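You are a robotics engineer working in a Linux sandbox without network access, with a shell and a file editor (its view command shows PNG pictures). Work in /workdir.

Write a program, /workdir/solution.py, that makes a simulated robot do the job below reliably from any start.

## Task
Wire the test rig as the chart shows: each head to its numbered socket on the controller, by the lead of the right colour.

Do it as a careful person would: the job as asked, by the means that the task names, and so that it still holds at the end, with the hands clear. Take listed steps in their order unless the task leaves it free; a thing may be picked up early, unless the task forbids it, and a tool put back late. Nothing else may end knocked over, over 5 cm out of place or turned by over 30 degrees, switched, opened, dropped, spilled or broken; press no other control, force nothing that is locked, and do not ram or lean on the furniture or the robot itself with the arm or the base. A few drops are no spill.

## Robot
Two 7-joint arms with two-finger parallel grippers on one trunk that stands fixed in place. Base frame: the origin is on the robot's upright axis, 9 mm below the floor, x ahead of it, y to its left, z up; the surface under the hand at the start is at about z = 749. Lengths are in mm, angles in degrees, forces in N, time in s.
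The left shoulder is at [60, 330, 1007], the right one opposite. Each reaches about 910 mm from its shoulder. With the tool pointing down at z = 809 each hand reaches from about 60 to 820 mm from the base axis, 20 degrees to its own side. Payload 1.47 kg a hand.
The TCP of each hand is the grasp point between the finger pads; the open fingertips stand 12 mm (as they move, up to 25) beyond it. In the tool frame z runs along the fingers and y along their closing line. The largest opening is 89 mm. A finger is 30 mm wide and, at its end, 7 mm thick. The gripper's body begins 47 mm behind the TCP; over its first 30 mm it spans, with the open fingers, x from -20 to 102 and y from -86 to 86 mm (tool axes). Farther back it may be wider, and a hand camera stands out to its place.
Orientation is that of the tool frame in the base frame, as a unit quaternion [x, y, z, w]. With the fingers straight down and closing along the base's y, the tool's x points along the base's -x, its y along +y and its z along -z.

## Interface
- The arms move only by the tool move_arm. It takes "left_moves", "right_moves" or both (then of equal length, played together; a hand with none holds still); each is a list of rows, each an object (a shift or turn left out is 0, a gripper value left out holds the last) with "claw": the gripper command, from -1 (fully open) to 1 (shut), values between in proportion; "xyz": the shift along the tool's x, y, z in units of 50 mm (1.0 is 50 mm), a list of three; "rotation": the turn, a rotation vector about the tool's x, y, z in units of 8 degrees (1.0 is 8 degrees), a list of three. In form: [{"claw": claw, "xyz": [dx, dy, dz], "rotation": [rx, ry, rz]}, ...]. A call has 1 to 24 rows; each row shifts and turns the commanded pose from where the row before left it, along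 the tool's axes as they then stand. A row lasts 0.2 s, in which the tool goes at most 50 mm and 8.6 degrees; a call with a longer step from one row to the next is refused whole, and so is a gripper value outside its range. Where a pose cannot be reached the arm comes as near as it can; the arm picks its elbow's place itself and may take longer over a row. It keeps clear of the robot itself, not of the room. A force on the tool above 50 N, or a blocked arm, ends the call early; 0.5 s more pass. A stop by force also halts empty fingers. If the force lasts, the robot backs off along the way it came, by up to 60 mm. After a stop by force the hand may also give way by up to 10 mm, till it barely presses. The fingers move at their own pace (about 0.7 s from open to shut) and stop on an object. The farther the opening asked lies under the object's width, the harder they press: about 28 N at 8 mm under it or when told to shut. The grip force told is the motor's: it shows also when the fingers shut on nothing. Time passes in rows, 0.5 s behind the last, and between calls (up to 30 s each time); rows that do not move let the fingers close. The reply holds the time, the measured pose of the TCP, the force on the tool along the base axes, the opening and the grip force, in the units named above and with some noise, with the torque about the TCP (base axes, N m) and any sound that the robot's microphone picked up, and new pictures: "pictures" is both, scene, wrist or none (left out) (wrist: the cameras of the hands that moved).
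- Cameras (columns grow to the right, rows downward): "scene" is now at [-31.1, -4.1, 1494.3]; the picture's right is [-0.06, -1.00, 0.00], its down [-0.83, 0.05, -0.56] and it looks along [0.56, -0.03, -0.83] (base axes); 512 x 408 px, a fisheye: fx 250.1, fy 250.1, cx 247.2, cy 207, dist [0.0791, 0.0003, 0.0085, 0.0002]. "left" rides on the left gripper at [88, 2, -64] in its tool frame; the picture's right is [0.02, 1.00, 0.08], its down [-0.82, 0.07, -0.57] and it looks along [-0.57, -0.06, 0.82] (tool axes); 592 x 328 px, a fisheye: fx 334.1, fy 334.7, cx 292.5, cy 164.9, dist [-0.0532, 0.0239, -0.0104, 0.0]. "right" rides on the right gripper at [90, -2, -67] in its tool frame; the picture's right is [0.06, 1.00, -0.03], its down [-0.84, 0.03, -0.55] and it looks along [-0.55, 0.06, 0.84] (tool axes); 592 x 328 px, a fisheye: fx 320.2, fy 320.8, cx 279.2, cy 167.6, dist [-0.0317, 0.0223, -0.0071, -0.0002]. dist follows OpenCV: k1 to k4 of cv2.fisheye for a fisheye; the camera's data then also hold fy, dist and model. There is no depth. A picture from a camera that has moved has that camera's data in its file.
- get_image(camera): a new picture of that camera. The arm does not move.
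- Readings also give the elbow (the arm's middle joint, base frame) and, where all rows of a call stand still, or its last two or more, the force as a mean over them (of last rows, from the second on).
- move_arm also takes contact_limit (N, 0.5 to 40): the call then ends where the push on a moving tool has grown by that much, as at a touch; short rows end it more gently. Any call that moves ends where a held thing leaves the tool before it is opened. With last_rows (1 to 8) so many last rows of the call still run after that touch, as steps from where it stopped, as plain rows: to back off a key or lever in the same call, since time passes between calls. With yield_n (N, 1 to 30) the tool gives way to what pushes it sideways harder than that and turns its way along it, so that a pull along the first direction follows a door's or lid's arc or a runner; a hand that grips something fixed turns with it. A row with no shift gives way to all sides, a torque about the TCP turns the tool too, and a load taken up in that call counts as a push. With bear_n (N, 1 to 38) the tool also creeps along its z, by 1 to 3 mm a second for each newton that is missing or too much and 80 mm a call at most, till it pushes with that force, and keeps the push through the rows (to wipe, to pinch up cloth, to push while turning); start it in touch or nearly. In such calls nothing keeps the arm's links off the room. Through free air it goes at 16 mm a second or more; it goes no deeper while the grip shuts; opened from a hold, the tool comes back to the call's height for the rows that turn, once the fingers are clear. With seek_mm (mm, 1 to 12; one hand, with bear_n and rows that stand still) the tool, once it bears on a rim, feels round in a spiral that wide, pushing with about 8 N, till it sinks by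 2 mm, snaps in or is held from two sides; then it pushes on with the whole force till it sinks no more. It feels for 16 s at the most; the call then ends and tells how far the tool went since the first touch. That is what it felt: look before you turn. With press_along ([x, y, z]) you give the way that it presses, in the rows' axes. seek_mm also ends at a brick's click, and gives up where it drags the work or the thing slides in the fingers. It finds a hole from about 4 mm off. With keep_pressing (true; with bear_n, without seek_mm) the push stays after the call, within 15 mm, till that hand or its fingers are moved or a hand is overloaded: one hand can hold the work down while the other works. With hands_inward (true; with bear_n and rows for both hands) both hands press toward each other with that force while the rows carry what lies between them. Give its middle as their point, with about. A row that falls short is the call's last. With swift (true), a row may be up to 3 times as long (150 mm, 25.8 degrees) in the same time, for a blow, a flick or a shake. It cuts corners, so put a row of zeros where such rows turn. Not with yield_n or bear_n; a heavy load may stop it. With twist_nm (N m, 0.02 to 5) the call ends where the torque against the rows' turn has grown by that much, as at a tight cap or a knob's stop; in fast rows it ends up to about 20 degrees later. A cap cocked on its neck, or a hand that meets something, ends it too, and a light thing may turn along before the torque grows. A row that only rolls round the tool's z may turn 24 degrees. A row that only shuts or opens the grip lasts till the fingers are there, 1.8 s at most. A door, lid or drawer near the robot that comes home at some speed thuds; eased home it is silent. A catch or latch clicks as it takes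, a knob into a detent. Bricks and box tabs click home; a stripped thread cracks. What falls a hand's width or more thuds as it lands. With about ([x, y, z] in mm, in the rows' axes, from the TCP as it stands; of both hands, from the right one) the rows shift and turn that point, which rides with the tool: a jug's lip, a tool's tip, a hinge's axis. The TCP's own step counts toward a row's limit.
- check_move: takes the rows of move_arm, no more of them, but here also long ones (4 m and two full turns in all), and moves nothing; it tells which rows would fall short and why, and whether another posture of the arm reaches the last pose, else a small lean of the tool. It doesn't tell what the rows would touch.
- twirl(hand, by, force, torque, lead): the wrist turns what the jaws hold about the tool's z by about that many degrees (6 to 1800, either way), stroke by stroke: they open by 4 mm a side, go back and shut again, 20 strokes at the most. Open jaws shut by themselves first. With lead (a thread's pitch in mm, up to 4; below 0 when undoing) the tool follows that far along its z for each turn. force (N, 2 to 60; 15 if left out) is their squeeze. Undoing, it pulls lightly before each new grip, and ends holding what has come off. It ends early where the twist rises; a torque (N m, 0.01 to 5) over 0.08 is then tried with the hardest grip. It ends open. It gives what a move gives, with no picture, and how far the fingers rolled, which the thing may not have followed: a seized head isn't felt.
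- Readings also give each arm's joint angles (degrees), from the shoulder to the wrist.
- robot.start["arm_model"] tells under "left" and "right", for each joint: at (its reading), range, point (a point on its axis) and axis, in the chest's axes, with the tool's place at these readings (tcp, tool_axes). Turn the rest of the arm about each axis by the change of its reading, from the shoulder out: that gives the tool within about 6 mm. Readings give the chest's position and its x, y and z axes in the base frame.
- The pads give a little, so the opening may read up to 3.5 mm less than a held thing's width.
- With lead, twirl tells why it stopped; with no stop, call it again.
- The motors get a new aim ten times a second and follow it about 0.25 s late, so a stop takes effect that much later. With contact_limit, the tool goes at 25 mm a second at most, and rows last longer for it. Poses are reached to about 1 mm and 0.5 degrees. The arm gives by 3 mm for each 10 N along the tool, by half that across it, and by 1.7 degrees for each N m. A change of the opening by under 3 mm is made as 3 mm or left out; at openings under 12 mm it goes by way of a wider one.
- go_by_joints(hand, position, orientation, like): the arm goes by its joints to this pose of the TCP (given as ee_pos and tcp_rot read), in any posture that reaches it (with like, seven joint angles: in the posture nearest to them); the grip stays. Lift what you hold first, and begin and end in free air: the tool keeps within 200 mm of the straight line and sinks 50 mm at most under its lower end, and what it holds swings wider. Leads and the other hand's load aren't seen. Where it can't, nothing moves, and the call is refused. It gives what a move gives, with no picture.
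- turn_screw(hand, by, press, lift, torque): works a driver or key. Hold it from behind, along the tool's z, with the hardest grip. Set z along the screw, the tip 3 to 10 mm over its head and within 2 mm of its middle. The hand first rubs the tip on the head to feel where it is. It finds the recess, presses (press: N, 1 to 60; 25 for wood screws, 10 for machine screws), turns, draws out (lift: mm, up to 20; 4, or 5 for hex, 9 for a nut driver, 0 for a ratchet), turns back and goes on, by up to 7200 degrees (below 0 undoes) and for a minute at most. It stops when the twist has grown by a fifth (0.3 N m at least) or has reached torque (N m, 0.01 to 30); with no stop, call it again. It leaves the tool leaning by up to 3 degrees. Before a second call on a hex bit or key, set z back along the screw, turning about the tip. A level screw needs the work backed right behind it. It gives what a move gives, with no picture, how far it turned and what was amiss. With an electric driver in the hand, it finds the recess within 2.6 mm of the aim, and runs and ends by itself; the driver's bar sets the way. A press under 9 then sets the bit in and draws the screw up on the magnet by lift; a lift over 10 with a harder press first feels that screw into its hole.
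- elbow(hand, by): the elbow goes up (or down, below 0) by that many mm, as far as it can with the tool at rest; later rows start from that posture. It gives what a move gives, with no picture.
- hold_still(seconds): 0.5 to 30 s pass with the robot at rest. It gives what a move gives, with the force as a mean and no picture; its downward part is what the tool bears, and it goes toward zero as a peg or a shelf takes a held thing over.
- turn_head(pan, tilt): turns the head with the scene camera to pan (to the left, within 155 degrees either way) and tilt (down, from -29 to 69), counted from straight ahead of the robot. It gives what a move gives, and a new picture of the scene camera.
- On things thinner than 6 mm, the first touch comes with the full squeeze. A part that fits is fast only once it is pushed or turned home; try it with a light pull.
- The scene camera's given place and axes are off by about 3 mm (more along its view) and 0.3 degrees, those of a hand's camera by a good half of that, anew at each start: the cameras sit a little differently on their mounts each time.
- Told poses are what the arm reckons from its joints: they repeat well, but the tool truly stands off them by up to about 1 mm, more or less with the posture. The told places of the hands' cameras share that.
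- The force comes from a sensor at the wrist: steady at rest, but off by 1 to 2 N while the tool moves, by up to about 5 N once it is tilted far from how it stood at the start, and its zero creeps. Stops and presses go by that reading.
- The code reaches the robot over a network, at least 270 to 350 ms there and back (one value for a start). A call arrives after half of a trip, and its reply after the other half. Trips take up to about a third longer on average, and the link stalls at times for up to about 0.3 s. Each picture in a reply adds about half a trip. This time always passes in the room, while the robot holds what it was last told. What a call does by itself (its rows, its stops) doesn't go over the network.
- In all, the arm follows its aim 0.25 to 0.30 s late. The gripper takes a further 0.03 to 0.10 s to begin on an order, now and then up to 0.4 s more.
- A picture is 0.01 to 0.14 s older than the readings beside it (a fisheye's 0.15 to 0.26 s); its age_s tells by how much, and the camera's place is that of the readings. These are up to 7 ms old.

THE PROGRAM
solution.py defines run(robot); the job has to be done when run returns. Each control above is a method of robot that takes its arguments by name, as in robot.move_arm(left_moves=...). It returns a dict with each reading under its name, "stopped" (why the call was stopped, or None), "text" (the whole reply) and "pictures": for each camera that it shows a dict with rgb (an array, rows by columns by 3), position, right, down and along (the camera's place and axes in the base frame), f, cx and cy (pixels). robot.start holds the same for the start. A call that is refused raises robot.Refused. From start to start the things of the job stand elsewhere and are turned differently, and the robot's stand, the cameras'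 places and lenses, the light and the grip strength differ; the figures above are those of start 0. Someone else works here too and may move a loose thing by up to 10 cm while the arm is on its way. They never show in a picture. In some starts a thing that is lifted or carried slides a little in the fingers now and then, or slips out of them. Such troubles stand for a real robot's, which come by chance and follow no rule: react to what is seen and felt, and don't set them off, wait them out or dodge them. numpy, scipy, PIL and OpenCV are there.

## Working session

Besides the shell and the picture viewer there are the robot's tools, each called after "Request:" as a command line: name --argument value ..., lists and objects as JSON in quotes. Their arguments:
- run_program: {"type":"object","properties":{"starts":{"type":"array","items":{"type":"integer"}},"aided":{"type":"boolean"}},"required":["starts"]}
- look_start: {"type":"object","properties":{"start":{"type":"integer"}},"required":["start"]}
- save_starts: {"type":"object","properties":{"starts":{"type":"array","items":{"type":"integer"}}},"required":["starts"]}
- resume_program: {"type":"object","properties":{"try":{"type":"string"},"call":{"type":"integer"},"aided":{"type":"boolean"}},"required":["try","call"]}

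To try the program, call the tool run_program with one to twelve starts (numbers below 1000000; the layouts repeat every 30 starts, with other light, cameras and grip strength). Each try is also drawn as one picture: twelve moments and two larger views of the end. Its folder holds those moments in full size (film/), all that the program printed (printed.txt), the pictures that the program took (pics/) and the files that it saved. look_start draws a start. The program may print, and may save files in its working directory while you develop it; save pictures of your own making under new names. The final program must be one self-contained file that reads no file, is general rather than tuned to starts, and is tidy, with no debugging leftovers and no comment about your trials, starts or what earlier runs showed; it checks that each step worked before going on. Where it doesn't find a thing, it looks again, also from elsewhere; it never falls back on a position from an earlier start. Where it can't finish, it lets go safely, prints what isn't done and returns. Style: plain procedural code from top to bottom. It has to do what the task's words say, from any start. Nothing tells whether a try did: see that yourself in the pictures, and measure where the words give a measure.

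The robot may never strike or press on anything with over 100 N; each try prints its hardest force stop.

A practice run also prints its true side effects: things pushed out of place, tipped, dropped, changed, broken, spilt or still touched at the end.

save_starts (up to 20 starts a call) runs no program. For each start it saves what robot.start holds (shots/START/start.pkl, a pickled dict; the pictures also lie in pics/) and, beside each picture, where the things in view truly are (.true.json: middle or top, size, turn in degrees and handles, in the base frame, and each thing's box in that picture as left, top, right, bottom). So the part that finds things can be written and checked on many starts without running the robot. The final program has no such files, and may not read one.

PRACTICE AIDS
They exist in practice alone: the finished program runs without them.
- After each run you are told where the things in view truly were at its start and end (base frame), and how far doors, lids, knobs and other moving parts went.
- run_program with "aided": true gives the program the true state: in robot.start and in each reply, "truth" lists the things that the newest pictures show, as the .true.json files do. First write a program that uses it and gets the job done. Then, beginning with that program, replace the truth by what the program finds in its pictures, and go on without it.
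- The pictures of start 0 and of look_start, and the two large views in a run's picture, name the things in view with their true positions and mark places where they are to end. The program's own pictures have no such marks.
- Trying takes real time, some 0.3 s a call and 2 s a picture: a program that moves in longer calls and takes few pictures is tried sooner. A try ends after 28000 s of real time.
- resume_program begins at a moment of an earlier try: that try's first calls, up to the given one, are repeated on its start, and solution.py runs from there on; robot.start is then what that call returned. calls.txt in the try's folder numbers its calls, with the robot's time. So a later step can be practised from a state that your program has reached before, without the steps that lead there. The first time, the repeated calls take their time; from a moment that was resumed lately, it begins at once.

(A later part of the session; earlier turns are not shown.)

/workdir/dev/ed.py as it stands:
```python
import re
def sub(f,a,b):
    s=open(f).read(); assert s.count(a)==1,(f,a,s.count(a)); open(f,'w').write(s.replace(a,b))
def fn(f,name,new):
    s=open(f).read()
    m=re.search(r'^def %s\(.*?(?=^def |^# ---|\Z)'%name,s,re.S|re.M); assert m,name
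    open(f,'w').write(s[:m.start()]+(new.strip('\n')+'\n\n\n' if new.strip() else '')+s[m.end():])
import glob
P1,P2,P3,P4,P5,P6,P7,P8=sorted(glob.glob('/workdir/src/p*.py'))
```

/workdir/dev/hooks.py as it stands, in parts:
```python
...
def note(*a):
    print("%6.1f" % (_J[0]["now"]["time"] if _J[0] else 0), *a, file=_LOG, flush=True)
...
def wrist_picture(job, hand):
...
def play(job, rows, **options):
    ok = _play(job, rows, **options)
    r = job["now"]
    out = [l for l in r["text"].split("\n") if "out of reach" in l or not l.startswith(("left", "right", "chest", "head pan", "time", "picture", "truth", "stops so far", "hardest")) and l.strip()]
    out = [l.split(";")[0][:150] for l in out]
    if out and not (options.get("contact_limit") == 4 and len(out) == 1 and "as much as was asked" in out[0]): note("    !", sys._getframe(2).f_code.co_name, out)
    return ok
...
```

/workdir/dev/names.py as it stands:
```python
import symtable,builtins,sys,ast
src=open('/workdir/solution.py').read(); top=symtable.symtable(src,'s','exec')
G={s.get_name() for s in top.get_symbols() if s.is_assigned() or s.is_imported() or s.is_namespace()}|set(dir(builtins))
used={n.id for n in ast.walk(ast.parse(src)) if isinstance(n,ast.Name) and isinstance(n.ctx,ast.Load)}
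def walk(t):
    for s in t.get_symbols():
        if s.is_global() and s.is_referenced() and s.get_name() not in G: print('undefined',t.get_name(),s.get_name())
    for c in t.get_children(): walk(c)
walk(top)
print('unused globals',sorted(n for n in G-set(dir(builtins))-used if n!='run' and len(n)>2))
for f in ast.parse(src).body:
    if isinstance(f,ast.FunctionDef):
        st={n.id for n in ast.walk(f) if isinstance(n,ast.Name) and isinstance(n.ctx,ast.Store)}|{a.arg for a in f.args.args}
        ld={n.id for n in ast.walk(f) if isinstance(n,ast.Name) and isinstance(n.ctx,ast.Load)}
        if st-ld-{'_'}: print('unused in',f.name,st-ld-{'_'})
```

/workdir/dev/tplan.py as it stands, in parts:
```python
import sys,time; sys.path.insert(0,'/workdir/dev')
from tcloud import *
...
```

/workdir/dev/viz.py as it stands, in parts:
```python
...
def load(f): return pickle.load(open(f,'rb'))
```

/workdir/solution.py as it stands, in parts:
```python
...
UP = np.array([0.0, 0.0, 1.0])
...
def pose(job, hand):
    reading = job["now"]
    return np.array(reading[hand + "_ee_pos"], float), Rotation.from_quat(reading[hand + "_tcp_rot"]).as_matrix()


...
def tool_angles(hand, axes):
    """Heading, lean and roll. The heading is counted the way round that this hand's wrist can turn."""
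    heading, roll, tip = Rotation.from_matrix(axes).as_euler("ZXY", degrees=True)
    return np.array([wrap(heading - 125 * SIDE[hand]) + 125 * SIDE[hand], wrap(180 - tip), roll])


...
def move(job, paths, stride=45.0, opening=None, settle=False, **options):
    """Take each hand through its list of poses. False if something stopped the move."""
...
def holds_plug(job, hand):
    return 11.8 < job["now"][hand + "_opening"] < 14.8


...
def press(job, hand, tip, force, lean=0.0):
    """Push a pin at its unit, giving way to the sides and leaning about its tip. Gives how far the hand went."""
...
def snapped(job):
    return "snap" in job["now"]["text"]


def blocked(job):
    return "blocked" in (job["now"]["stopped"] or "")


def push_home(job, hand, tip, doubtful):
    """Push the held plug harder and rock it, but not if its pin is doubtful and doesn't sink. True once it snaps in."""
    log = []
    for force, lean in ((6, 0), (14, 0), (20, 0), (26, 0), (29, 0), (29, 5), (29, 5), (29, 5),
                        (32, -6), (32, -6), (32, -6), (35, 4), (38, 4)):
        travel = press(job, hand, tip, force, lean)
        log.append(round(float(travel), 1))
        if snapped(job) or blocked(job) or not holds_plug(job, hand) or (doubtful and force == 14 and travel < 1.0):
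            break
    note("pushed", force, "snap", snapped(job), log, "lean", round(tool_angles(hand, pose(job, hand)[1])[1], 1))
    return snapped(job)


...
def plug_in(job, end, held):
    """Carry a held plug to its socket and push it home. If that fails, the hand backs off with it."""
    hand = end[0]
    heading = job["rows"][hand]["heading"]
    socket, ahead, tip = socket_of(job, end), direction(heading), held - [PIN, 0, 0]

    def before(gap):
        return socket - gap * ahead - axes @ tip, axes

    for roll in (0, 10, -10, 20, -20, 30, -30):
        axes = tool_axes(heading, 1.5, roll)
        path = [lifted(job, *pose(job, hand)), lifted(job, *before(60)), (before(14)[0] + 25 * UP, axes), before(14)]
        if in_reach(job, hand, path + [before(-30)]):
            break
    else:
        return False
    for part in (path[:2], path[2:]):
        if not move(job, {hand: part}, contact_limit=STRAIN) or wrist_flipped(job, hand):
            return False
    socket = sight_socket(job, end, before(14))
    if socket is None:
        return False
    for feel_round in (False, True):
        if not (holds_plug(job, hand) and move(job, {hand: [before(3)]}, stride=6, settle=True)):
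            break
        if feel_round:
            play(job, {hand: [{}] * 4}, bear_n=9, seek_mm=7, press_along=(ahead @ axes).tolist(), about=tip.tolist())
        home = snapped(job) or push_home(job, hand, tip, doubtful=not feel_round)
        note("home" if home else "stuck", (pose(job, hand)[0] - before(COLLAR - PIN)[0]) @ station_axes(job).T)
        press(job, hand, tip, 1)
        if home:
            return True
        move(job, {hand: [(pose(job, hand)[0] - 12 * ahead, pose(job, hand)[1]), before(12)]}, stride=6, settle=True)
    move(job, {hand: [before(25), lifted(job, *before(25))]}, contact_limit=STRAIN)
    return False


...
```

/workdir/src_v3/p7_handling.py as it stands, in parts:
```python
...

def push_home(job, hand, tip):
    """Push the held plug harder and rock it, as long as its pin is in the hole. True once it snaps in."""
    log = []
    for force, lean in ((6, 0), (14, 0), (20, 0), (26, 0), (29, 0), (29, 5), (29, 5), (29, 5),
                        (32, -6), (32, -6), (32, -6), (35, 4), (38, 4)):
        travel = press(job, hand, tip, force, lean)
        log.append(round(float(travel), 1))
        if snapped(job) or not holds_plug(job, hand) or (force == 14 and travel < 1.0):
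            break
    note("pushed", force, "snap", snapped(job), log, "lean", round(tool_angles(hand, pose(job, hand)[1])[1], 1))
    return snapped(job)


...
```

```bash
cd /workdir && cat > dev/theld.py <<'EOF'
import re,glob,sys,numpy as np
rows=[]
for f in sorted(sum([glob.glob('/workdir/runs/%s/log.txt'%a) for a in sys.argv[1:]],[])):
    for blk in open(f).read().split(' STEP ')[1:]:
        if 'plug seat' not in blk[:50] or 'pushed' not in blk: continue
        v=lambda s:np.array(s.split(),float)
        held=v(re.search(r'held \[(.*?)\]',blk)[1]);m=re.search(r'(?:sight_socket|plug_in) .*?tilt (\d+) in tool \[(.*?)\]',blk)
        if not m: continue
        t=v(m[2]);c=re.search(r'crossed \[(.*?)\] over lying (\S+)',blk);d=re.search(r'down (\S+)',blk);an=v(re.search(r'angles \[(.*?)\]',blk)[1])
        ok=re.search(r'pushed \d+ snap (\w+)',blk)[1]
        if abs(held[2]-18.7)>1.8 or ok=='False' or abs(int(m[1])-91.5)>4: print(f[14:-8].replace('_start',':'),ok[0],'held',held[[0,2]],'true',t[[0,2]],'tilt',m[1],'over',c and c[2],'rise',c and v(c[1])[4],'lean',an[1],'down',d[1],'crowd',re.search(r'crowd (\S+)',blk)[1])
        else: rows.append([held[2],t[2],int(m[1])])
r=np.array(rows);r=r[abs(r[:,1]-19)<10];print(len(r),r.mean(0),r.std(0))
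EOF
python3 dev/theld.py '018_*' '019_*' '021_*'
```

```text
018:0 T held [-6.3 19.7] true [-4.5 17.6] tilt 87 over 1.5 rise -2.0 lean -0.1 down 0.1 crowd 0.02
018:0 T held [-6.3 20.5] true [-4.9 19.9] tilt 94 over 1.5 rise 5.4 lean -0.5 down 0.3 crowd 0.0
018:0 T held [-5.6 20.5] true [-4. 20.] tilt 92 over 1.2 rise 0.2 lean 0.1 down 0.4 crowd 0.05
018:0 T held [-6.1 21.7] true [-6.2 20.9] tilt 91 over 1.8 rise -0.0 lean -0.2 down 2.6 crowd 0.29
018:15 T held [-5.9 20.5] true [-5.5 19.9] tilt 91 over 1.3 rise 1.3 lean 0.1 down 0.7 crowd 0.17
018:15 T held [-5.2 20.8] true [-3.9 20.1] tilt 91 over 1.1 rise 0.2 lean 0.1 down 0.8 crowd 0.05
018:15 T held [-6.2 23.2] true [-5.4 22.3] tilt 91 over 0.8 rise 1.4 lean 0.1 down 3.9 crowd 0.83
018:15 T held [-6.4 20.5] true [-5.2 19.5] tilt 92 over 3.5 rise -0.2 lean 0.1 down 0.6 crowd 0.0
018:16 T held [-6.3 15.6] true [-8.6 19.6] tilt 91 over -2.8 rise 1.1 lean 0.1 down -4.8 crowd 0.01
018:16 T held [-6.1 15. ] true [-9.3 18.6] tilt 92 over -4.4 rise 1.4 lean 0.0 down -4.8 crowd 0.07
018:16 F held [-6.7 14.5] true [-8.9 17.5] tilt 88 over -2.5 rise -0.9 lean -0.3 down -4.6 crowd 0.02
018:16 T held [-6.4 15.3] true [-9.1 18.8] tilt 91 over -5.9 rise -1.4 lean 0.0 down -4.8 crowd 0.22
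018:16 F held [-5.2 15.7] true [-8.7 19.2] tilt 91 over -3.5 rise 3.7 lean 0.4 down -4.7 crowd 0.08
018:16 T held [-5.9 15.3] true [-9.7 19.8] tilt 92 over -4.0 rise 0.4 lean -0.3 down -4.9 crowd 0.07
018:16 T held [-6.1 15.8] true [-7.6 20.3] tilt 94 over -1.2 rise 3.1 lean -0.3 down -3.3 crowd 0.0
018:16 T held [-5.1 15.5] true [-6.4 19. ] tilt 92 over -2.3 rise 3.0 lean 0.0 down -3.6 crowd 0.42
018:16 T held [-5.9 15.6] true [-6.5 19.4] tilt 91 over -1.2 rise 3.5 lean 0.0 down -3.6 crowd 0.0
018:16 T held [-5.8 15.6] true [-7.8 19.8] tilt 92 over -1.6 rise 5.1 lean 0.1 down -3.6 crowd 0.02
018:16 T held [-5.8 16.2] true [-8.2 20.7] tilt 92 over -2.1 rise -0.6 lean 0.0 down -3.7 crowd 0.07
018:18 T held [-6.1 19.5] true [-4.8 17.2] tilt 82 over 1.7 rise -6.0 lean 0.1 down -0.7 crowd 0.15
018:18 T held [-6.2 18.6] true [-4.8 17. ] tilt 84 over 1.8 rise -7.0 lean -0.0 down -0.7 crowd 0.12
018:18 T held [-5.9 22. ] true [-6.1 22.3] tilt 93 over 0.6 rise 2.4 lean -0.2 down 2.7 crowd 0.79
018:2 T held [-6.2 20.8] true [-5.5 19.7] tilt 91 over 1.1 rise 2.4 lean 0.1 down 1.7 crowd 0.11
018:2 T held [-5.8 22.6] true [-5.1 21.3] tilt 91 over 1.9 rise 4.6 lean -0.1 down 3.4 crowd 0.74
018:20 T held [-5.9 20.5] true [-4.9 20.4] tilt 92 over -0.2 rise 0.4 lean -0.0 down 0.4 crowd 0.09
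018:20 T held [-5.4 20.6] true [-4.1 20. ] tilt 92 over -0.0 rise 0.3 lean -0.0 down 0.2 crowd 0.0
018:28 T held [-5.6 15.8] true [-5.4 16.5] tilt 87 over 4.9 rise -14.5 lean -14.4 down -3.9 crowd 0.0
018:28 T held [-5.9 16.1] true [-6.1 18.5] tilt 90 over 4.6 rise -8.3 lean -8.4 down -4.1 crowd 0.0
018:28 F held [-5.5 19. ] true [-3.2 19.5] tilt 95 over 0.8 rise -1.7 lean 0.2 down -0.4 crowd 0.03
018:5 F held [-6.3 22.2] true [-6.5 21.9] tilt 91 over -0.1 rise 0.6 lean 0.1 down 2.9 crowd 0.73
018:5 F held [-5.7 18.2] true [-5.  18.4] tilt 92 over 0.9 rise 2.2 lean -0.0 down ['hardest crowd 0.0
018:5 F held [-5.  18.6] true [-5.6 18.2] tilt 91 over 1.8 rise -4.6 lean 0.0 down ['hardest crowd 0.08
018:5 F held [-6.3 19.5] true [-7.2 19.5] tilt 92 over 1.5 rise -2.8 lean -0.2 down ['hardest crowd 0.08
018:5 F held [-5.6 18.5] true [-5.3 18.4] tilt 91 over 2.2 rise -4.9 lean 0.3 down ['hardest crowd 0.0
018:5 F held [-6.2 19.5] true [-6.3 19.7] tilt 92 over 0.2 rise -4.1 lean -0.1 down ['hardest crowd 0.09
018:5 F held [-6.  19.7] true [-6.4 19. ] tilt 91 over 2.5 rise -5.6 lean -0.4 down ['hardest crowd 0.08
018:5 F held [-5.7 19.2] true [-5.2 19.1] tilt 91 over 0.3 rise -1.9 lean 0.2 down ['hardest crowd 0.07
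018:5 F held [-5.6 18.2] true [-5.4 18.5] tilt 92 over 1.8 rise -1.0 lean -0.0 down ['hardest crowd 0.0
018:5 F held [-6.  16.5] true [-6.8 18.9] tilt 93 over 4.7 rise -13.3 lean -13.1 down ['hardest crowd 0.0
018:5 F held [-5.8 18.4] true [-5.5 18.7] tilt 92 over -1.0 rise 2.4 lean -0.0 down ['hardest crowd 0.05
018:5 F held [-5.8 18.3] true [-5.6 18.6] tilt 92 over 1.0 rise -2.7 lean -0.3 down ['hardest crowd 0.05
018:5 F held [-6.  17.9] true [-5.4 18.4] tilt 94 over 2.6 rise -14.0 lean -14.4 down ['hardest crowd 0.0
018:5 F held [-6.3 19.1] true [-5.5 19.6] tilt 91 over 1.8 rise -1.9 lean 0.2 down ['hardest crowd 0.0
018:5 F held [-5.4 19.5] true [-5.  19.8] tilt 92 over 1.9 rise -1.3 lean 0.0 down ['hardest crowd 0.0
018:5 F held [-6.1 19.6] true [-5.5 19.8] tilt 91 over 0.6 rise -5.0 lean 0.4 down ['hardest crowd 0.3
018:5 T held [-6.  22.8] true [-6.1 23. ] tilt 92 over 0.0 rise -2.2 lean 0.1 down ['hardest crowd 0.99
018:5 F held [-5.6 19.5] true [-5.2 19.1] tilt 92 over 2.3 rise -2.8 lean -0.1 down ['hardest crowd 0.0
018:6 T held [-6.  17.6] true [-1.3 17.4] tilt 87 over 5.4 rise -23.6 lean -23.6 down -1.7 crowd 0.0
018:6 T held [-5.9 20.9] true [-2.4 18.1] tilt 87 over 2.8 rise -3.8 lean 0.1 down 0.9 crowd 0.17
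018:6 T held [-5.9 20.7] true [-5.5 19.4] tilt 92 over 1.0 rise 0.4 lean -0.4 down 0.8 crowd 0.04
018:6 T held [-6.1 21. ] true [-5.6 19. ] tilt 91 over -0.2 rise 0.1 lean -0.1 down 0.7 crowd 0.17
018:6 T held [-6.5 20.7] true [-5.4 19.4] tilt 91 over 2.0 rise 3.9 lean 0.2 down 0.8 crowd 0.0
018:8 T held [-5.9 20.5] true [-4.  21.2] tilt 91 over 2.0 rise 3.3 lean 0.3 down 0.0 crowd 0.0
018:8 T held [-5.5 20.7] true [-4.3 21.4] tilt 92 over 1.0 rise 0.3 lean 0.2 down 0.6 crowd 0.17
018:8 T held [-6.7 20.8] true [-6.5 19.7] tilt 92 over 0.4 rise -0.2 lean -0.0 down 0.6 crowd 0.12
018:8 T held [-6.  19.4] true [-3.7 17.8] tilt 85 over 2.6 rise -4.0 lean 0.3 down -0.1 crowd 0.0
019:1 T held [-8. 20.] true [-7.3 16.8] tilt 98 over 2.9 rise 5.1 lean -0.4 down 0.6 crowd 0.0
019:1 T held [-8.2 21.5] true [-6.6 18.8] tilt 91 over 1.5 rise 1.1 lean -0.2 down 1.6 crowd 0.03
019:1 T held [-8.5 17.5] true [-10.6  18.5] tilt 96 over 5.1 rise -14.3 lean -14.2 down -1.7 crowd 0.08
019:1 T held [-7.7 21.6] true [-7.  19.3] tilt 92 over 2.6 rise -0.8 lean 0.0 down 1.5 crowd 0.0
019:1 T held [-8.4 21.5] true [-7.3 20.3] tilt 91 over 3.2 rise 0.4 lean -0.2 down 1.4 crowd 0.08
019:1 T held [-8.6 21.3] true [-7.3 19. ] tilt 92 over 2.1 rise 0.8 lean -0.3 down 1.4 crowd 0.02
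019:1 T held [-8.2 21.6] true [-7.4 19.3] tilt 92 over 1.0 rise -4.4 lean 0.0 down 1.4 crowd 0.08
019:10 T held [-8.2 20.6] true [-7.5 19.4] tilt 91 over 1.5 rise -0.9 lean 0.3 down 0.3 crowd 0.03
019:10 T held [-7.8 16.3] true [-7.1 16.3] tilt 88 over 4.1 rise -8.8 lean -8.9 down -3.0 crowd 0.03
019:10 T held [-8.2 20.5] true [-9.5 19.4] tilt 92 over -2.9 rise -0.8 lean 0.2 down 0.3 crowd 0.01
019:10 T held [-8.  20.8] true [-7.7 20.3] tilt 93 over 1.1 rise 2.7 lean 0.4 down 0.7 crowd 0.14
019:11 T held [-8.  19.8] true [-7.3 17. ] tilt 85 over 1.9 rise -6.0 lean -0.1 down -0.7 crowd 0.0
019:11 T held [-8.3 16.4] true [-10.4  17.3] tilt 92 over 4.9 rise -12.2 lean -12.5 down -4.0 crowd 0.29
019:11 T held [-7.4 18.8] true [-5.7 15.2] tilt 82 over 3.9 rise -7.9 lean -0.2 down -0.4 crowd 0.0
019:11 T held [-8.3 21.2] true [-5.5 19.7] tilt 92 over 3.8 rise 1.7 lean 0.2 down 1.1 crowd 0.0
019:11 T held [-7.9 21.3] true [-6.6 20.3] tilt 91 over 2.6 rise 0.6 lean -0.1 down 1.1 crowd 0.06
019:12 T held [-7.9 20.9] true [-6.5 19.3] tilt 90 over 0.3 rise -0.6 lean -0.4 down 0.7 crowd 0.1
019:12 T held [-7.6 20.7] true [-6.5 19. ] tilt 91 over 0.6 rise 3.2 lean 0.0 down 0.6 crowd 0.0
019:12 T held [-7.6 19.9] true [-6.9 16.9] tilt 87 over 2.0 rise -6.1 lean 0.4 down 0.5 crowd 0.0
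019:12 T held [-8.4 20.6] true [-7.2 19.6] tilt 92 over 0.7 rise -0.2 lean 0.0 down 0.8 crowd 0.02
019:12 T held [-8.  20.9] true [-7.2 19.3] tilt 91 over 0.9 rise -0.1 lean 0.0 down 0.5 crowd 0.05
019:12 T held [-8.7 23.6] true [-8.3 22.6] tilt 92 over 3.1 rise 0.2 lean -0.0 down 4.3 crowd 1.22
019:16 F held [-8.4 19.9] true [-6.1 17.1] tilt 83 over 3.0 rise -5.9 lean 0.0 down -0.2 crowd 0.03
019:16 T held [-8.1 20.2] true [-6.2 17.9] tilt 86 over 3.1 rise -7.1 lean 0.1 down 0.1 crowd 0.09
019:18 T held [-7.5 22.4] true [-6.6 21.6] tilt 92 over 0.9 rise 2.6 lean 0.1 down 2.7 crowd 0.0
019:18 T held [-8. 21.] true [-6.3 19.8] tilt 91 over 0.7 rise -1.6 lean 0.1 down 0.6 crowd 0.16
019:20 T held [-7.7 24. ] true [-6.6 23.2] tilt 91 over 1.1 rise -0.5 lean 0.3 down 4.5 crowd 0.0
019:20 T held [-8.2 21.3] true [-6.3 20.2] tilt 91 over 0.1 rise 1.1 lean 0.1 down 1.0 crowd 0.15
019:20 T held [-8.3 23.9] true [-8.7 22.4] tilt 92 over 0.9 rise -0.7 lean 0.2 down 4.6 crowd 0.62
019:20 T held [-8.1 20.8] true [-7.9 19.1] tilt 92 over 1.1 rise -2.5 lean -0.0 down 0.9 crowd 0.11
019:20 T held [-8.1 20.9] true [-6.4 19.1] tilt 88 over 3.3 rise -2.4 lean -0.2 down 0.7 crowd 0.0
019:20 T held [-8.2 20.6] true [-8.1 18.6] tilt 91 over 2.1 rise -2.2 lean 0.2 down 0.8 crowd 0.05
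019:20 T held [-8.3 21. ] true [-8.7 19.3] tilt 91 over 0.9 rise -1.7 lean 0.1 down 1.0 crowd 0.1
019:3 T held [-7.6 21.1] true [-7.3 20.2] tilt 91 over 2.6 rise -3.4 lean 0.2 down 0.8 crowd 0.07
019:3 T held [-8.3 20.7] true [-7.3 19. ] tilt 91 over -0.7 rise 1.8 lean -0.3 down 1.0 crowd 0.01
019:3 T held [-8.  20.9] true [-6.  19.1] tilt 91 over -0.1 rise 3.4 lean -0.0 down 0.8 crowd 0.06
019:3 T held [-7.5 20.5] true [-5.6 19.1] tilt 91 over 1.1 rise 2.4 lean 0.2 down 0.8 crowd 0.03
019:4 T held [-8.5 20.6] true [-9.  19.2] tilt 91 over 0.4 rise 0.4 lean -0.1 down 0.2 crowd 0.04
019:4 T held [-8.2 20.8] true [-8.3 19.1] tilt 92 over -0.8 rise -0.7 lean 0.0 down 0.2 crowd 0.03
019:4 T held [-8.  20.7] true [-6.5 19.3] tilt 90 over 1.5 rise -1.5 lean 0.1 down 0.9 crowd 0.0
019:4 T held [-7.8 21.1] true [-7.2 20.1] tilt 91 over -0.0 rise -3.3 lean 0.1 down 1.0 crowd 0.08
019:4 T held [-8.2 21.3] true [-6.9 20.7] tilt 91 over 2.9 rise 1.2 lean 0.0 down 0.9 crowd 0.19
019:4 T held [-8.4 20.8] true [-7.1 19.9] tilt 89 over 1.2 rise -5.2 lean -0.1 down 0.7 crowd 0.08
019:5 T held [-7.7 20.5] true [-7.  20.3] tilt 91 over 2.4 rise 5.7 lean 0.4 down 0.3 crowd 0.03
019:7 T held [-8.5 20.9] true [-8.7 18.5] tilt 95 over 2.4 rise 5.1 lean -0.1 down 0.6 crowd 0.0
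019:7 T held [-8.  20.5] true [-7.5 18.7] tilt 91 over 2.8 rise 1.9 lean 0.3 down 0.6 crowd 0.07
019:7 T held [-8.3 20.6] true [-8.3 19.1] tilt 92 over 3.6 rise -0.3 lean -0.2 down 0.5 crowd 0.02
019:7 T held [-7.6 20.5] true [-5.7 19.6] tilt 92 over 2.0 rise 3.8 lean -0.1 down 0.3 crowd 0.0
019:7 T held [-8.1 20.7] true [-6.7 19. ] tilt 93 over 1.7 rise 3.5 lean -0.1 down 0.5 crowd 0.01
019:7 T held [-8.7 20.5] true [-7.2 18.1] tilt 89 over 1.9 rise -3.2 lean -0.4 down 0.5 crowd 0.03
019:9 T held [-7.9 22.9] true [-8.2 22.6] tilt 92 over 1.2 rise -0.7 lean 0.0 down 3.7 crowd 0.06
019:9 T held [-7.7 23.9] true [-6.7 24.1] tilt 92 over 0.7 rise -0.5 lean -0.1 down 4.6 crowd 0.33
019:9 T held [-7.6 21.8] true [-6.3 21.5] tilt 91 over -2.8 rise 2.0 lean 0.3 down 1.3 crowd 0.05
019:9 T held [-7.7 20.7] true [-8.1 21.3] tilt 91 over -0.6 rise 0.5 lean 0.0 down 0.4 crowd 0.06
021:13 T held [-8.5 20.6] true [-8.  18.9] tilt 92 over 1.3 rise 4.5 lean -0.3 down 0.6 crowd 0.0
021:13 T held [-7.7 20.7] true [-6.6 18.8] tilt 92 over 2.2 rise 2.7 lean 0.0 down 0.4 crowd 0.02
021:13 T held [-7.5 21.2] true [-6.6 18.8] tilt 91 over 0.5 rise 1.5 lean -0.0 down 0.9 crowd 0.05
021:13 T held [-8.7 20.8] true [-8.2 19.6] tilt 91 over 0.6 rise -0.6 lean 0.1 down 0.6 crowd 0.14
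021:14 T held [-8.3 20.9] true [-7.5 20. ] tilt 91 over 0.8 rise 2.6 lean 0.0 down 0.8 crowd 0.0
021:14 T held [-7.3 23.5] true [-7.7 22.3] tilt 91 over 2.9 rise -2.3 lean -0.2 down 4.1 crowd 0.84
021:17 T held [-8.1 20.1] true [-5.4 17.2] tilt 86 over 3.5 rise -4.9 lean 0.2 down 0.9 crowd 0.0
021:17 T held [-8.3 20.9] true [-7.4 19.2] tilt 92 over 1.7 rise 2.7 lean -0.2 down 0.6 crowd 0.0
021:17 T held [-7.5 20.5] true [-6.4 19.2] tilt 92 over 2.5 rise 1.6 lean -0.3 down 0.9 crowd 0.04
021:17 T held [-7.3 20.8] true [-6.  19.6] tilt 91 over 1.4 rise 5.4 lean 0.1 down 0.7 crowd 0.04
021:17 T held [-7.2 22.2] true [-7.7 21.3] tilt 91 over 0.4 rise 0.8 lean 0.5 down 1.7 crowd 0.88
021:17 T held [-8.3 21.9] true [-7.3 21. ] tilt 91 over 1.9 rise -3.3 lean 0.1 down 2.0 crowd 0.0
021:17 T held [-8.1 20.7] true [-8.1 19.1] tilt 93 over 3.0 rise 1.0 lean -0.0 down 0.5 crowd 0.05
021:19 T held [-8.4 20.6] true [-6.9 19.4] tilt 95 over 1.1 rise -0.8 lean 0.1 down 0.3 crowd 0.03
021:19 T held [-8.  20.6] true [-8.  19.8] tilt 91 over 2.4 rise -0.4 lean 0.2 down 0.3 crowd 0.0
021:19 T held [-8.7 20.2] true [-6.8 16.8] tilt 84 over 3.2 rise -5.8 lean -0.1 down 0.4 crowd 0.04
021:19 T held [-8.5 20.7] true [-7.5 20. ] tilt 91 over 0.5 rise -0.3 lean 0.1 down 0.4 crowd 0.05
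021:21 T held [-8.4 20.8] true [-6.5 16. ] tilt 86 over 2.9 rise -3.2 lean -0.0 down 1.1 crowd 0.0
021:21 T held [-7.9 20.5] true [-6.7 17.9] tilt 91 over 3.1 rise 6.3 lean 0.2 down 1.3 crowd 0.0
021:21 T held [-8.1 21.2] true [-6.7 18.5] tilt 92 over 0.2 rise 3.8 lean 0.0 down 0.9 crowd 0.08
021:21 T held [-7.4 21.1] true [-6.3 18.6] tilt 91 over 1.4 rise 7.6 lean 0.0 down 1.1 crowd 0.03
021:21 F held [-7.9 14.3] true [-12.9  20.5] tilt 95 over 8.5 rise -3.8 lean -3.7 down -6.1 crowd 0.0
021:21 T held [-8.2 21.8] true [-6.2 20.7] tilt 88 over 4.3 rise -1.2 lean -0.1 down 2.1 crowd 0.0
021:21 T held [-7.7 20.5] true [-5.5 19.2] tilt 91 over 4.9 rise -0.2 lean -0.2 down 1.2 crowd 0.12
021:21 T held [-8.  21.6] true [-5.9 19.9] tilt 92 over 4.5 rise 1.0 lean 0.0 down 1.8 crowd 0.04
021:21 T held [-8.6 22.2] true [-6.5 20.4] tilt 92 over 5.0 rise 0.6 lean -0.1 down 1.9 crowd 0.02
021:21 F held [-8.  15.6] true [-13.5  22.4] tilt 109 over 10.2 rise -17.2 lean -17.0 down -3.9 crowd 0.99
021:21 T held [-7.4 21.5] true [-10.7  24.2] tilt 92 over 6.1 rise -6.2 lean -6.1 down 1.5 crowd 0.99
021:22 T held [-8.8 21. ] true [-9.5 18.8] tilt 92 over 3.4 rise 2.1 lean -0.5 down 1.0 crowd 0.32
021:22 T held [-8.1 21. ] true [-7.8 19.2] tilt 91 over 1.7 rise 1.5 lean -0.2 down 0.9 crowd 0.02
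021:22 T held [-8.  20.9] true [-8.2 18.4] tilt 92 over 2.4 rise -0.0 lean -0.2 down 0.7 crowd 0.14
021:22 T held [-7.3 21.1] true [-6.  19.4] tilt 91 over 3.0 rise 2.6 lean 0.0 down 0.7 crowd 0.01
021:22 T held [-7.7 21.2] true [-6.5 18.2] tilt 92 over 1.6 rise 3.3 lean 0.1 down 0.8 crowd 0.02
021:22 T held [-7.6 21. ] true [-7.2 18.6] tilt 92 over 3.5 rise 5.1 lean 0.1 down 0.6 crowd 0.07
021:22 T held [-7.9 20.9] true [-6.5 18.9] tilt 93 over 1.9 rise 5.4 lean -0.1 down 0.9 crowd 0.07
021:23 F held [-8.  18.2] true [-6.5 22.2] tilt 108 over 4.2 rise -16.5 lean -16.2 down -2.1 crowd 0.74
021:23 T held [-8.3 23.3] true [-7.8 21.7] tilt 91 over 1.2 rise -0.4 lean 0.1 down 3.7 crowd 1.03
021:23 T held [-7.8 17.8] true [-5.5 16.6] tilt 86 over 3.2 rise -12.7 lean -12.6 down -2.0 crowd 0.09
021:24 T held [-7.9 20.8] true [-7.4 18.6] tilt 91 over 2.3 rise 3.7 lean 0.1 down 0.7 crowd 0.0
021:24 T held [-7.6 20.7] true [-8.4 18.5] tilt 91 over 3.0 rise 0.6 lean 0.1 down 0.6 crowd 0.01
021:24 F held [-8.1 23.8] true [-7.9 19.9] tilt 99 over 2.5 rise 2.5 lean -0.0 down 4.4 crowd 0.89
021:24 T held [-8.1 22.3] true [-8.8 19.7] tilt 91 over 0.2 rise -2.7 lean 0.4 down 2.6 crowd 0.02
021:24 T held [-8.2 21.2] true [-7.6 19.4] tilt 91 over 1.5 rise 0.6 lean 0.1 down 1.2 crowd 0.14
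021:24 T held [-8.2 20.9] true [-6.8 19.2] tilt 92 over 3.9 rise -1.4 lean -0.1 down 0.9 crowd 0.0
021:24 T held [-7.7 20.6] true [-7.1 18.9] tilt 92 over 2.1 rise -1.4 lean 0.0 down 1.1 crowd 0.05
021:33 T held [-7.7 20.5] true [-6.4 19.8] tilt 92 over 2.6 rise 0.5 lean 0.0 down 0.5 crowd 0.0
021:33 T held [-7.2 20.6] true [-5.7 20. ] tilt 91 over 1.9 rise 3.3 lean 0.6 down 0.6 crowd 0.02
021:33 F held [-8.9 23.4] true [-6.5 19.8] tilt 103 over 0.4 rise -5.2 lean -0.5 down 3.8 crowd 1.28
021:33 T held [-8.1 20.5] true [-6.1 19.6] tilt 94 over 1.2 rise -2.0 lean 0.1 down 0.5 crowd 0.11
021:33 T held [-7.3 20.8] true [-6.1 19.7] tilt 96 over 1.7 rise 1.6 lean 0.1 down 0.6 crowd 0.11
021:40 T held [-7.3 21.1] true [-5.4 19.1] tilt 90 over 0.8 rise -3.5 lean 0.1 down 1.0 crowd 0.05
021:40 T held [-7.1 20.7] true [-6.  18.9] tilt 91 over 2.4 rise -0.8 lean 0.4 down 1.4 crowd 0.09
021:40 T held [-7.6 15.9] true [-6.2 16.2] tilt 90 over 6.5 rise -17.0 lean -17.0 down -3.5 crowd 0.87
021:40 T held [-8.  20.9] true [-6.  18.7] tilt 92 over 2.9 rise 4.8 lean -0.0 down 0.8 crowd 0.0
021:40 T held [-8.1 20.8] true [-7.4 18.5] tilt 91 over 2.2 rise 3.1 lean -0.1 down 0.9 crowd 0.04
021:40 T held [-8.5 21.1] true [-6.8 19.1] tilt 92 over 1.3 rise -1.2 lean -0.0 down 0.9 crowd 0.04
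021:40 T held [-8.3 19.8] true [-7.6 17.1] tilt 87 over 3.1 rise -5.3 lean 0.2 down 0.8 crowd 0.34
021:46 F held [-7.8 23.1] true [-7.1 20.7] tilt 98 over -1.3 rise 6.0 lean 0.0 down 3.4 crowd 0.76
021:46 T held [-7.6 20.6] true [-6.9 19.5] tilt 91 over -0.2 rise -2.6 lean 0.2 down 0.6 crowd 0.06
021:46 F held [-8.5 23.3] true [-6.  21.2] tilt 99 over 1.4 rise 1.5 lean -0.2 down 4.3 crowd 0.64
021:48 T held [-8.4 20.5] true [-7.4 20. ] tilt 91 over 0.8 rise 4.0 lean -0.2 down 0.4 crowd 0.18
021:48 T held [-8.4 20.5] true [-7.5 19.8] tilt 92 over 1.1 rise 1.6 lean 0.2 down 0.4 crowd 0.01
021:48 T held [-7.5 20.7] true [-6.4 19.7] tilt 91 over 1.1 rise -1.1 lean 0.0 down 0.4 crowd 0.02
021:48 T held [-8.1 20.6] true [-6.6 19.7] tilt 92 over 2.5 rise -0.6 lean -0.1 down 0.4 crowd 0.0
171 [19.73391813 18.83859649 91.74853801] [0.52339018 0.67436461 1.07656356]
```

```bash
cd /workdir && python3 - <<'EOF'
import re,glob,numpy as np
np.set_printoptions(precision=1,suppress=True,linewidth=200)
T=[];H=[];S=[]
for f in glob.glob('runs/0[12][19]_*/log.txt'):
    s=open(f).read()
    T+=[(int(a),*eval(b)[:2]) for a,b in re.findall(r'pushed (\d+) snap True (\[.*?,.*?\])',s)]
    H+=[np.array(a.split(),float) for a in re.findall(r' home \[(.*?)\]',s)]
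    S+=[float(a) for a in re.findall(r'do_step.*\n.*seated\? \S+ \S+ \S+ \[\s*(\S+)',s)]
T=np.array(T);q=[0,1,5,50,95,99,100]
for k in (20,26,29,32): print(k,(T[:,0]==k).sum(),np.sort(T[T[:,0]==k,2])[:8])
print(np.percentile(H,q,axis=0).T);print(len(S),np.percentile(S,q))
EOF
grep -h 'pushed 3' runs/0{19,21}_*/log.txt | grep True; grep -c check_sockets runs/021_*/log.txt | sed 's/runs.021_start//; s/.log.txt//' | tr '\n' ' '
```

```text
20 124 [1.2 1.5 1.6 1.8 1.9 1.9 1.9 1.9]
26 33 [1.4 1.4 1.6 1.7 1.7 1.8 1.9 2. ]
29 1 [2.8]
32 5 [0.  0.3 2.7 3.  3.7]
[[-6.2 -2.8 -1.9 -0.4  0.9  3.   3.7]
 [-2.  -1.4 -0.4  0.2  0.6  0.7  0.9]
 [-9.2 -5.9 -2.8 -1.4  0.1  1.4  1.8]]
228 [-4.9 -4.7 -3.7 -2.3 -0.8  0.2  0.8]
 608.6 pushed 32 snap True [4.8, 3.7, 0.0, -0.2, -0.2, -1.0, -0.9, -0.2, 4.2] lean 17.2
1154.0 pushed 32 snap True [3.7, 2.7, 0.7, 1.1, 0.7, -1.1, -0.2, -0.3, 4.6] lean 15.9
 760.0 pushed 32 snap True [0.1, 0.3, 0.3, -0.2, -0.9, -1.1, -0.5, 0.1, 4.7] lean 18.8
2122.7 pushed 32 snap True [5.3, 3.0, -0.3, -0.4, -0.1, -1.1, 0.2, 0.1, 5.4] lean 17.8
1239.6 pushed 32 snap True [-0.7, 0.0, -0.2, -0.4, -0.5, 0.0, 0.2, 0.6, 1.6, 4.8, 1.9] lean 9.3
13:2 14:2 17:2 19:2 21:2 22:2 23:2 24:2 33:2 40:2 46:2 48:2 
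```

```bash
cd /workdir && cat > tmp/e.py <<'EOF'
import sys; sys.path.insert(0,'/workdir/dev')
from ed import *
fn(P7,'push_home','''
def push_home(job, hand, tip):
    """Push the held plug lightly and, only if its pin then sinks, harder and with rocking. True once it snaps in."""
    for force, lean in ((6, 0), (14, 0), (20, 0), (26, 0), (29, 0), (29, 5), (29, 5), (29, 5),
                        (32, -6), (32, -6), (32, -6), (35, 4), (38, 4)):
        travel = press(job, hand, tip, force, lean)
        note("  press", force, round(float(travel), 1))
        if snapped(job) or blocked(job) or not holds_plug(job, hand) or (force == 14 and travel < 1.0):
            break
    note("pushed", force, "snap", snapped(job), "lean", round(tool_angles(hand, pose(job, hand)[1])[1], 1))
    return snapped(job)
''')
sub(P7,'''    def before(gap):
        return socket - gap * ahead - axes @ tip, axes''','''    def before(gap, rise=0.0):
        return socket - gap * ahead + rise * UP - axes @ tip, axes''')
sub(P7,"(before(14)[0] + 25 * UP, axes), before(14)]","before(14, 25), before(14)]")
sub(P7,'''    for feel_round in (False, True):
        if not (holds_plug(job, hand) and move(job, {hand: [before(3)]}, stride=6, settle=True)):
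            break
        if feel_round:
            play(job, {hand: [{}] * 4}, bear_n=9, seek_mm=7, press_along=(ahead @ axes).tolist(), about=tip.tolist())
        home = snapped(job) or push_home(job, hand, tip, doubtful=not feel_round)
''','''    for rise in (-0.5, -4.0, -7.5, 3.5):
        if not (holds_plug(job, hand) and move(job, {hand: [before(10, rise), before(3, rise)]}, stride=6, settle=True)):
            break
        home = push_home(job, hand, tip)
''')
sub(P7,'''    """Carry a held plug to its socket and push it home. If that fails, the hand backs off with it."""''',
'''    """Carry a held plug to its socket and push it home. If that fails, the hand backs off with it.

    The fingers centre the plug sideways only, so a pin that misses its hole is tried lower and higher.
    """''')
EOF
python3 tmp/e.py; for a in 24:682.9 33:1351.5 46:556.9 46:1159.5 21:1201.3; do grep " ${a#*:} s" runs/021_start${a%:*}/calls.txt; done
cat > dev/exp11.py <<'EOF'

def run(robot):
    t = robot.start["time"]
    cases = {682.9: ("24/w091_left", "yellow", [-8.1, 0, 23.8]), 1351.5: ("33/w165_left", "green", [-8.9, 0, 23.4]), 556.9: ("46/w079_left", "yellow", [-7.8, 0, 23.1]),
             1159.5: ("46/w138_right", "white", [-8.5, 0, 23.3]), 1201.3: ("21/w141_right", "white", [-7.9, 0, 14.3])}
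    f, colour, held = cases[min(cases, key=lambda k: abs(k - t))]
    d = pickle.load(open("/workdir/runs/021_start%s_sight_socket.pkl" % f, "rb"))
    job = dict(d["job"], robot=robot, now=robot.start); _J[0] = job
    note("RESULT", plug_in(job, (d["hand"], colour), np.array(held, float)))
    wrist_picture(job, d["hand"])
EOF
cat src/p*.py dev/hooks.py dev/exp11.py > solution.py
```

```text
268 682.9 s move_arm
496 1351.5 s move_arm
226 556.9 s move_arm
454 1159.5 s move_arm
438 1201.3 s move_arm
```

Request:
resume_program --try "021_start46" --call 226

```text
start 46: the program ran to its end; ended at 619 s after 21 calls; force stops 0; side effects: tr yellow lead a is still touched; picture: runs/022_start46/film.png
truly, at the start (base frame, mm): blue lead middle [606.0, -14.0, 747.0]; blue plug middle [655.0, 305.0, 751.0], turned 169.0 degrees; blue plug middle [610.0, -335.0, 751.0], turned 11.0 degrees; red lead middle [444.0, 10.0, 744.0]; red plug middle [464.0, 306.0, 751.0], turned -12.0 degrees; red plug middle [473.0, -290.0, 751.0], turned 160.0 degrees; green lead middle [675.0, 169.0, 747.0]; green plug middle [703.0, 486.0, 751.0], turned 169.0 degrees; green plug middle [663.0, -145.0, 751.0], turned 12.0 degrees; yellow lead middle [526.0, 1.0, 748.0]; yellow plug middle [497.0, 279.0, 752.0], turned 178.0 degrees; yellow plug middle [579.0, -276.0, 751.0], turned 175.0 degrees; white lead middle [567.0, 163.0, 748.0]; white plug middle [559.0, 475.0, 751.0], turned -170.0 degrees; white plug middle [541.0, -134.0, 751.0], turned 5.0 degrees
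truly, at the end (base frame, mm): blue lead middle [598.0, 176.0, 768.0]; blue plug middle [731.0, 418.0, 838.0], turned 35.0 degrees; blue plug middle [604.0, -143.0, 752.0], turned -173.0 degrees; red lead middle [567.0, 114.0, 771.0]; red plug middle [728.0, 356.0, 838.0], turned -78.0 degrees; red plug middle [482.0, -201.0, 752.0], turned 175.0 degrees; green lead middle [570.0, 164.0, 767.0]; green plug middle [726.0, 296.0, 838.0], turned 91.0 degrees; green plug middle [657.0, -86.0, 752.0], turned 21.0 degrees; yellow lead middle [591.0, 18.0, 768.0]; yellow plug middle [723.0, 235.0, 838.0], turned -72.0 degrees; yellow plug middle [578.0, -276.0, 752.0], turned 175.0 degrees; white lead middle [565.0, 135.0, 766.0]; white plug middle [720.0, 174.0, 838.0], turned 78.0 degrees; white plug middle [540.0, -134.0, 752.0], turned 171.0 degrees
```

Request:
resume_program --try "021_start33" --call 496

```text
start 33: the program ran to its end; ended at 1461 s after 39 calls; force stops 0; side effects: tr green lead a is still touched; picture: runs/023_start33/film.png
truly, at the start (base frame, mm): blue lead middle [629.0, -32.0, 742.0]; blue plug middle [600.0, 270.0, 746.0], turned -109.0 degrees; blue plug middle [703.0, -311.0, 745.0], turned 60.0 degrees; red lead middle [422.0, 123.0, 741.0]; red plug middle [398.0, 433.0, 745.0], turned -161.0 degrees; red plug middle [458.0, -193.0, 745.0], turned -172.0 degrees; green lead middle [586.0, 15.0, 742.0]; green plug middle [586.0, 320.0, 745.0], turned 153.0 degrees; green plug middle [630.0, -297.0, 745.0], turned 18.0 degrees; yellow lead middle [525.0, 193.0, 744.0]; yellow plug middle [560.0, 494.0, 745.0], turned -60.0 degrees; yellow plug middle [488.0, -122.0, 745.0], turned -178.0 degrees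; white lead middle [579.0, 46.0, 743.0]; white plug middle [506.0, 341.0, 745.0], turned -179.0 degrees; white plug middle [579.0, -260.0, 745.0], turned 7.0 degrees
truly, at the end (base frame, mm): blue lead middle [511.0, 182.0, 771.0]; blue plug middle [597.0, 403.0, 832.0], turned 92.0 degrees; blue plug middle [639.0, -43.0, 799.0], turned -107.0 degrees; red lead middle [481.0, 169.0, 786.0]; red plug middle [603.0, 342.0, 833.0], turned 91.0 degrees; red plug middle [435.0, -106.0, 745.0], turned -169.0 degrees; green lead middle [459.0, 130.0, 779.0]; green plug middle [568.0, 274.0, 896.0], turned 53.0 degrees; green plug middle [634.0, 10.0, 799.0], turned 99.0 degrees; yellow lead middle [505.0, 163.0, 760.0]; yellow plug middle [614.0, 220.0, 832.0], turned -82.0 degrees; yellow plug middle [478.0, -113.0, 745.0], turned 167.0 degrees; white lead middle [448.0, 109.0, 766.0]; white plug middle [620.0, 159.0, 833.0], turned -76.0 degrees; white plug middle [499.0, -135.0, 746.0], turned -149.0 degrees
```

Request:
resume_program --try "021_start21" --call 438

```text
start 21: the program ran to its end; ended at 1226 s after 8 calls; force stops 0; side effects: none; picture: runs/024_start21/film.png
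truly, at the start (base frame, mm): blue lead middle [556.0, 160.0, 734.0]; blue plug middle [568.0, 462.0, 738.0], turned -49.0 degrees; blue plug middle [592.0, -155.0, 738.0], turned -171.0 degrees; red lead middle [405.0, 57.0, 735.0]; red plug middle [348.0, 328.0, 738.0], turned -113.0 degrees; red plug middle [403.0, -253.0, 738.0], turned -16.0 degrees; green lead middle [489.0, -44.0, 734.0]; green plug middle [526.0, 276.0, 738.0], turned 174.0 degrees; green plug middle [450.0, -364.0, 738.0], turned -28.0 degrees; yellow lead middle [535.0, -68.0, 734.0]; yellow plug middle [479.0, 257.0, 738.0], turned 9.0 degrees; yellow plug middle [542.0, -393.0, 738.0], turned -21.0 degrees; white lead middle [420.0, 15.0, 734.0]; white plug middle [423.0, 325.0, 738.0], turned 171.0 degrees; white plug middle [442.0, -304.0, 738.0], turned 3.0 degrees
truly, at the end (base frame, mm): blue lead middle [458.0, 152.0, 752.0]; blue plug middle [550.0, 388.0, 825.0], turned -69.0 degrees; blue plug middle [403.0, -133.0, 738.0], turned -175.0 degrees; red lead middle [404.0, 57.0, 734.0]; red plug middle [356.0, 344.0, 738.0], turned -129.0 degrees; red plug middle [403.0, -254.0, 738.0], turned -17.0 degrees; green lead middle [413.0, 143.0, 753.0]; green plug middle [563.0, 265.0, 826.0], turned -82.0 degrees; green plug middle [471.0, -118.0, 738.0], turned -179.0 degrees; yellow lead middle [432.0, -35.0, 734.0]; yellow plug middle [345.0, 266.0, 738.0], turned 3.0 degrees; yellow plug middle [539.0, -337.0, 738.0], turned -171.0 degrees; white lead middle [441.0, 83.0, 751.0]; white plug middle [576.0, 143.0, 825.0], turned -54.0 degrees; white plug middle [449.0, -188.0, 738.0], turned 177.0 degrees; thumb nut middle [394.0, 709.0, 737.0], turned -63.0 degrees
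```

```bash
cd /workdir; for r in runs/02[234]_*; do echo $r; grep -vE 'pic|front' $r/log.txt | sed -E 's/^ *[0-9.]+ +//; s/press //' | tr '\n' '|' | cut -c1-900; echo; done
```

```text
runs/022_start46
6 3.0|14 0.1|pushed 14 snap False lean 0.9|stuck [-9.4 -0.3 -0.5]|6 4.9|14 1.5|20 0.5|26 -0.0|29 -0.4|29 -1.8|29 0.8|29 -0.1|! push_home ['heard: snap']|32 6.1|pushed 32 snap True lean 18.1|home [-0.1  0.7 -8. ]|RESULT True|

runs/023_start33
6 4.8|14 0.0|pushed 14 snap False lean 1.1|stuck [-7.5  0.2 -1.3]|6 4.0|14 -0.1|pushed 14 snap False lean 1.4|stuck [-7.6  0.2 -4.8]|6 4.0|14 2.8|20 -0.3|26 -0.5|29 -0.6|29 -0.7|29 0.5|29 2.8|32 4.3|32 2.2|32 2.1|35 -0.7|38 -0.7|pushed 38 snap False lean 16.1|stuck [  3.8   3.1 -26.5]|6 14.5|14 0.4|pushed 14 snap False lean 2.5|stuck [3.1 0.1 1.3]|RESULT False|

runs/024_start21
RESULT False|
```

```bash
cd /workdir && cat > tmp/e.py <<'EOF'
import sys; sys.path.insert(0,'/workdir/dev')
from ed import *
fn(P7,'push_home','''
def pin_enters(job, hand, tip):
    """Push the held plug lightly. True if it sinks on as the push grows, as it does only in its hole."""
    press(job, hand, tip, 6)
    return snapped(job) or press(job, hand, tip, 14) > 1.0 or snapped(job)


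def push_home(job, hand, tip):
    """Push the held plug harder and harder, and rock it. True once it snaps in."""
    for force, lean in ((20, 0), (26, 0), (29, 0), (29, 5), (29, 5), (29, 5), (32, -6), (32, -6), (32, -6), (35, 4), (38, 4)):
        if snapped(job) or blocked(job) or not holds_plug(job, hand):
            break
        press(job, hand, tip, force, lean)
    note("pushed", force, "snap", snapped(job), "lean", round(tool_angles(hand, pose(job, hand)[1])[1], 1))
    return snapped(job)
''')
sub(P7,'''        home = push_home(job, hand, tip)
''','''        entered = pin_enters(job, hand, tip)
        home = entered and push_home(job, hand, tip)
''')
sub(P7,'''pose(job, hand)[1]), before(12)]}, stride=6, settle=True)
''','''pose(job, hand)[1]), before(12)]}, stride=6, settle=True)
        if entered:
            break
''')
EOF
python3 tmp/e.py; cat src/p*.py dev/hooks.py > solution.py; python3 dev/names.py
```

```text
unused globals []
```

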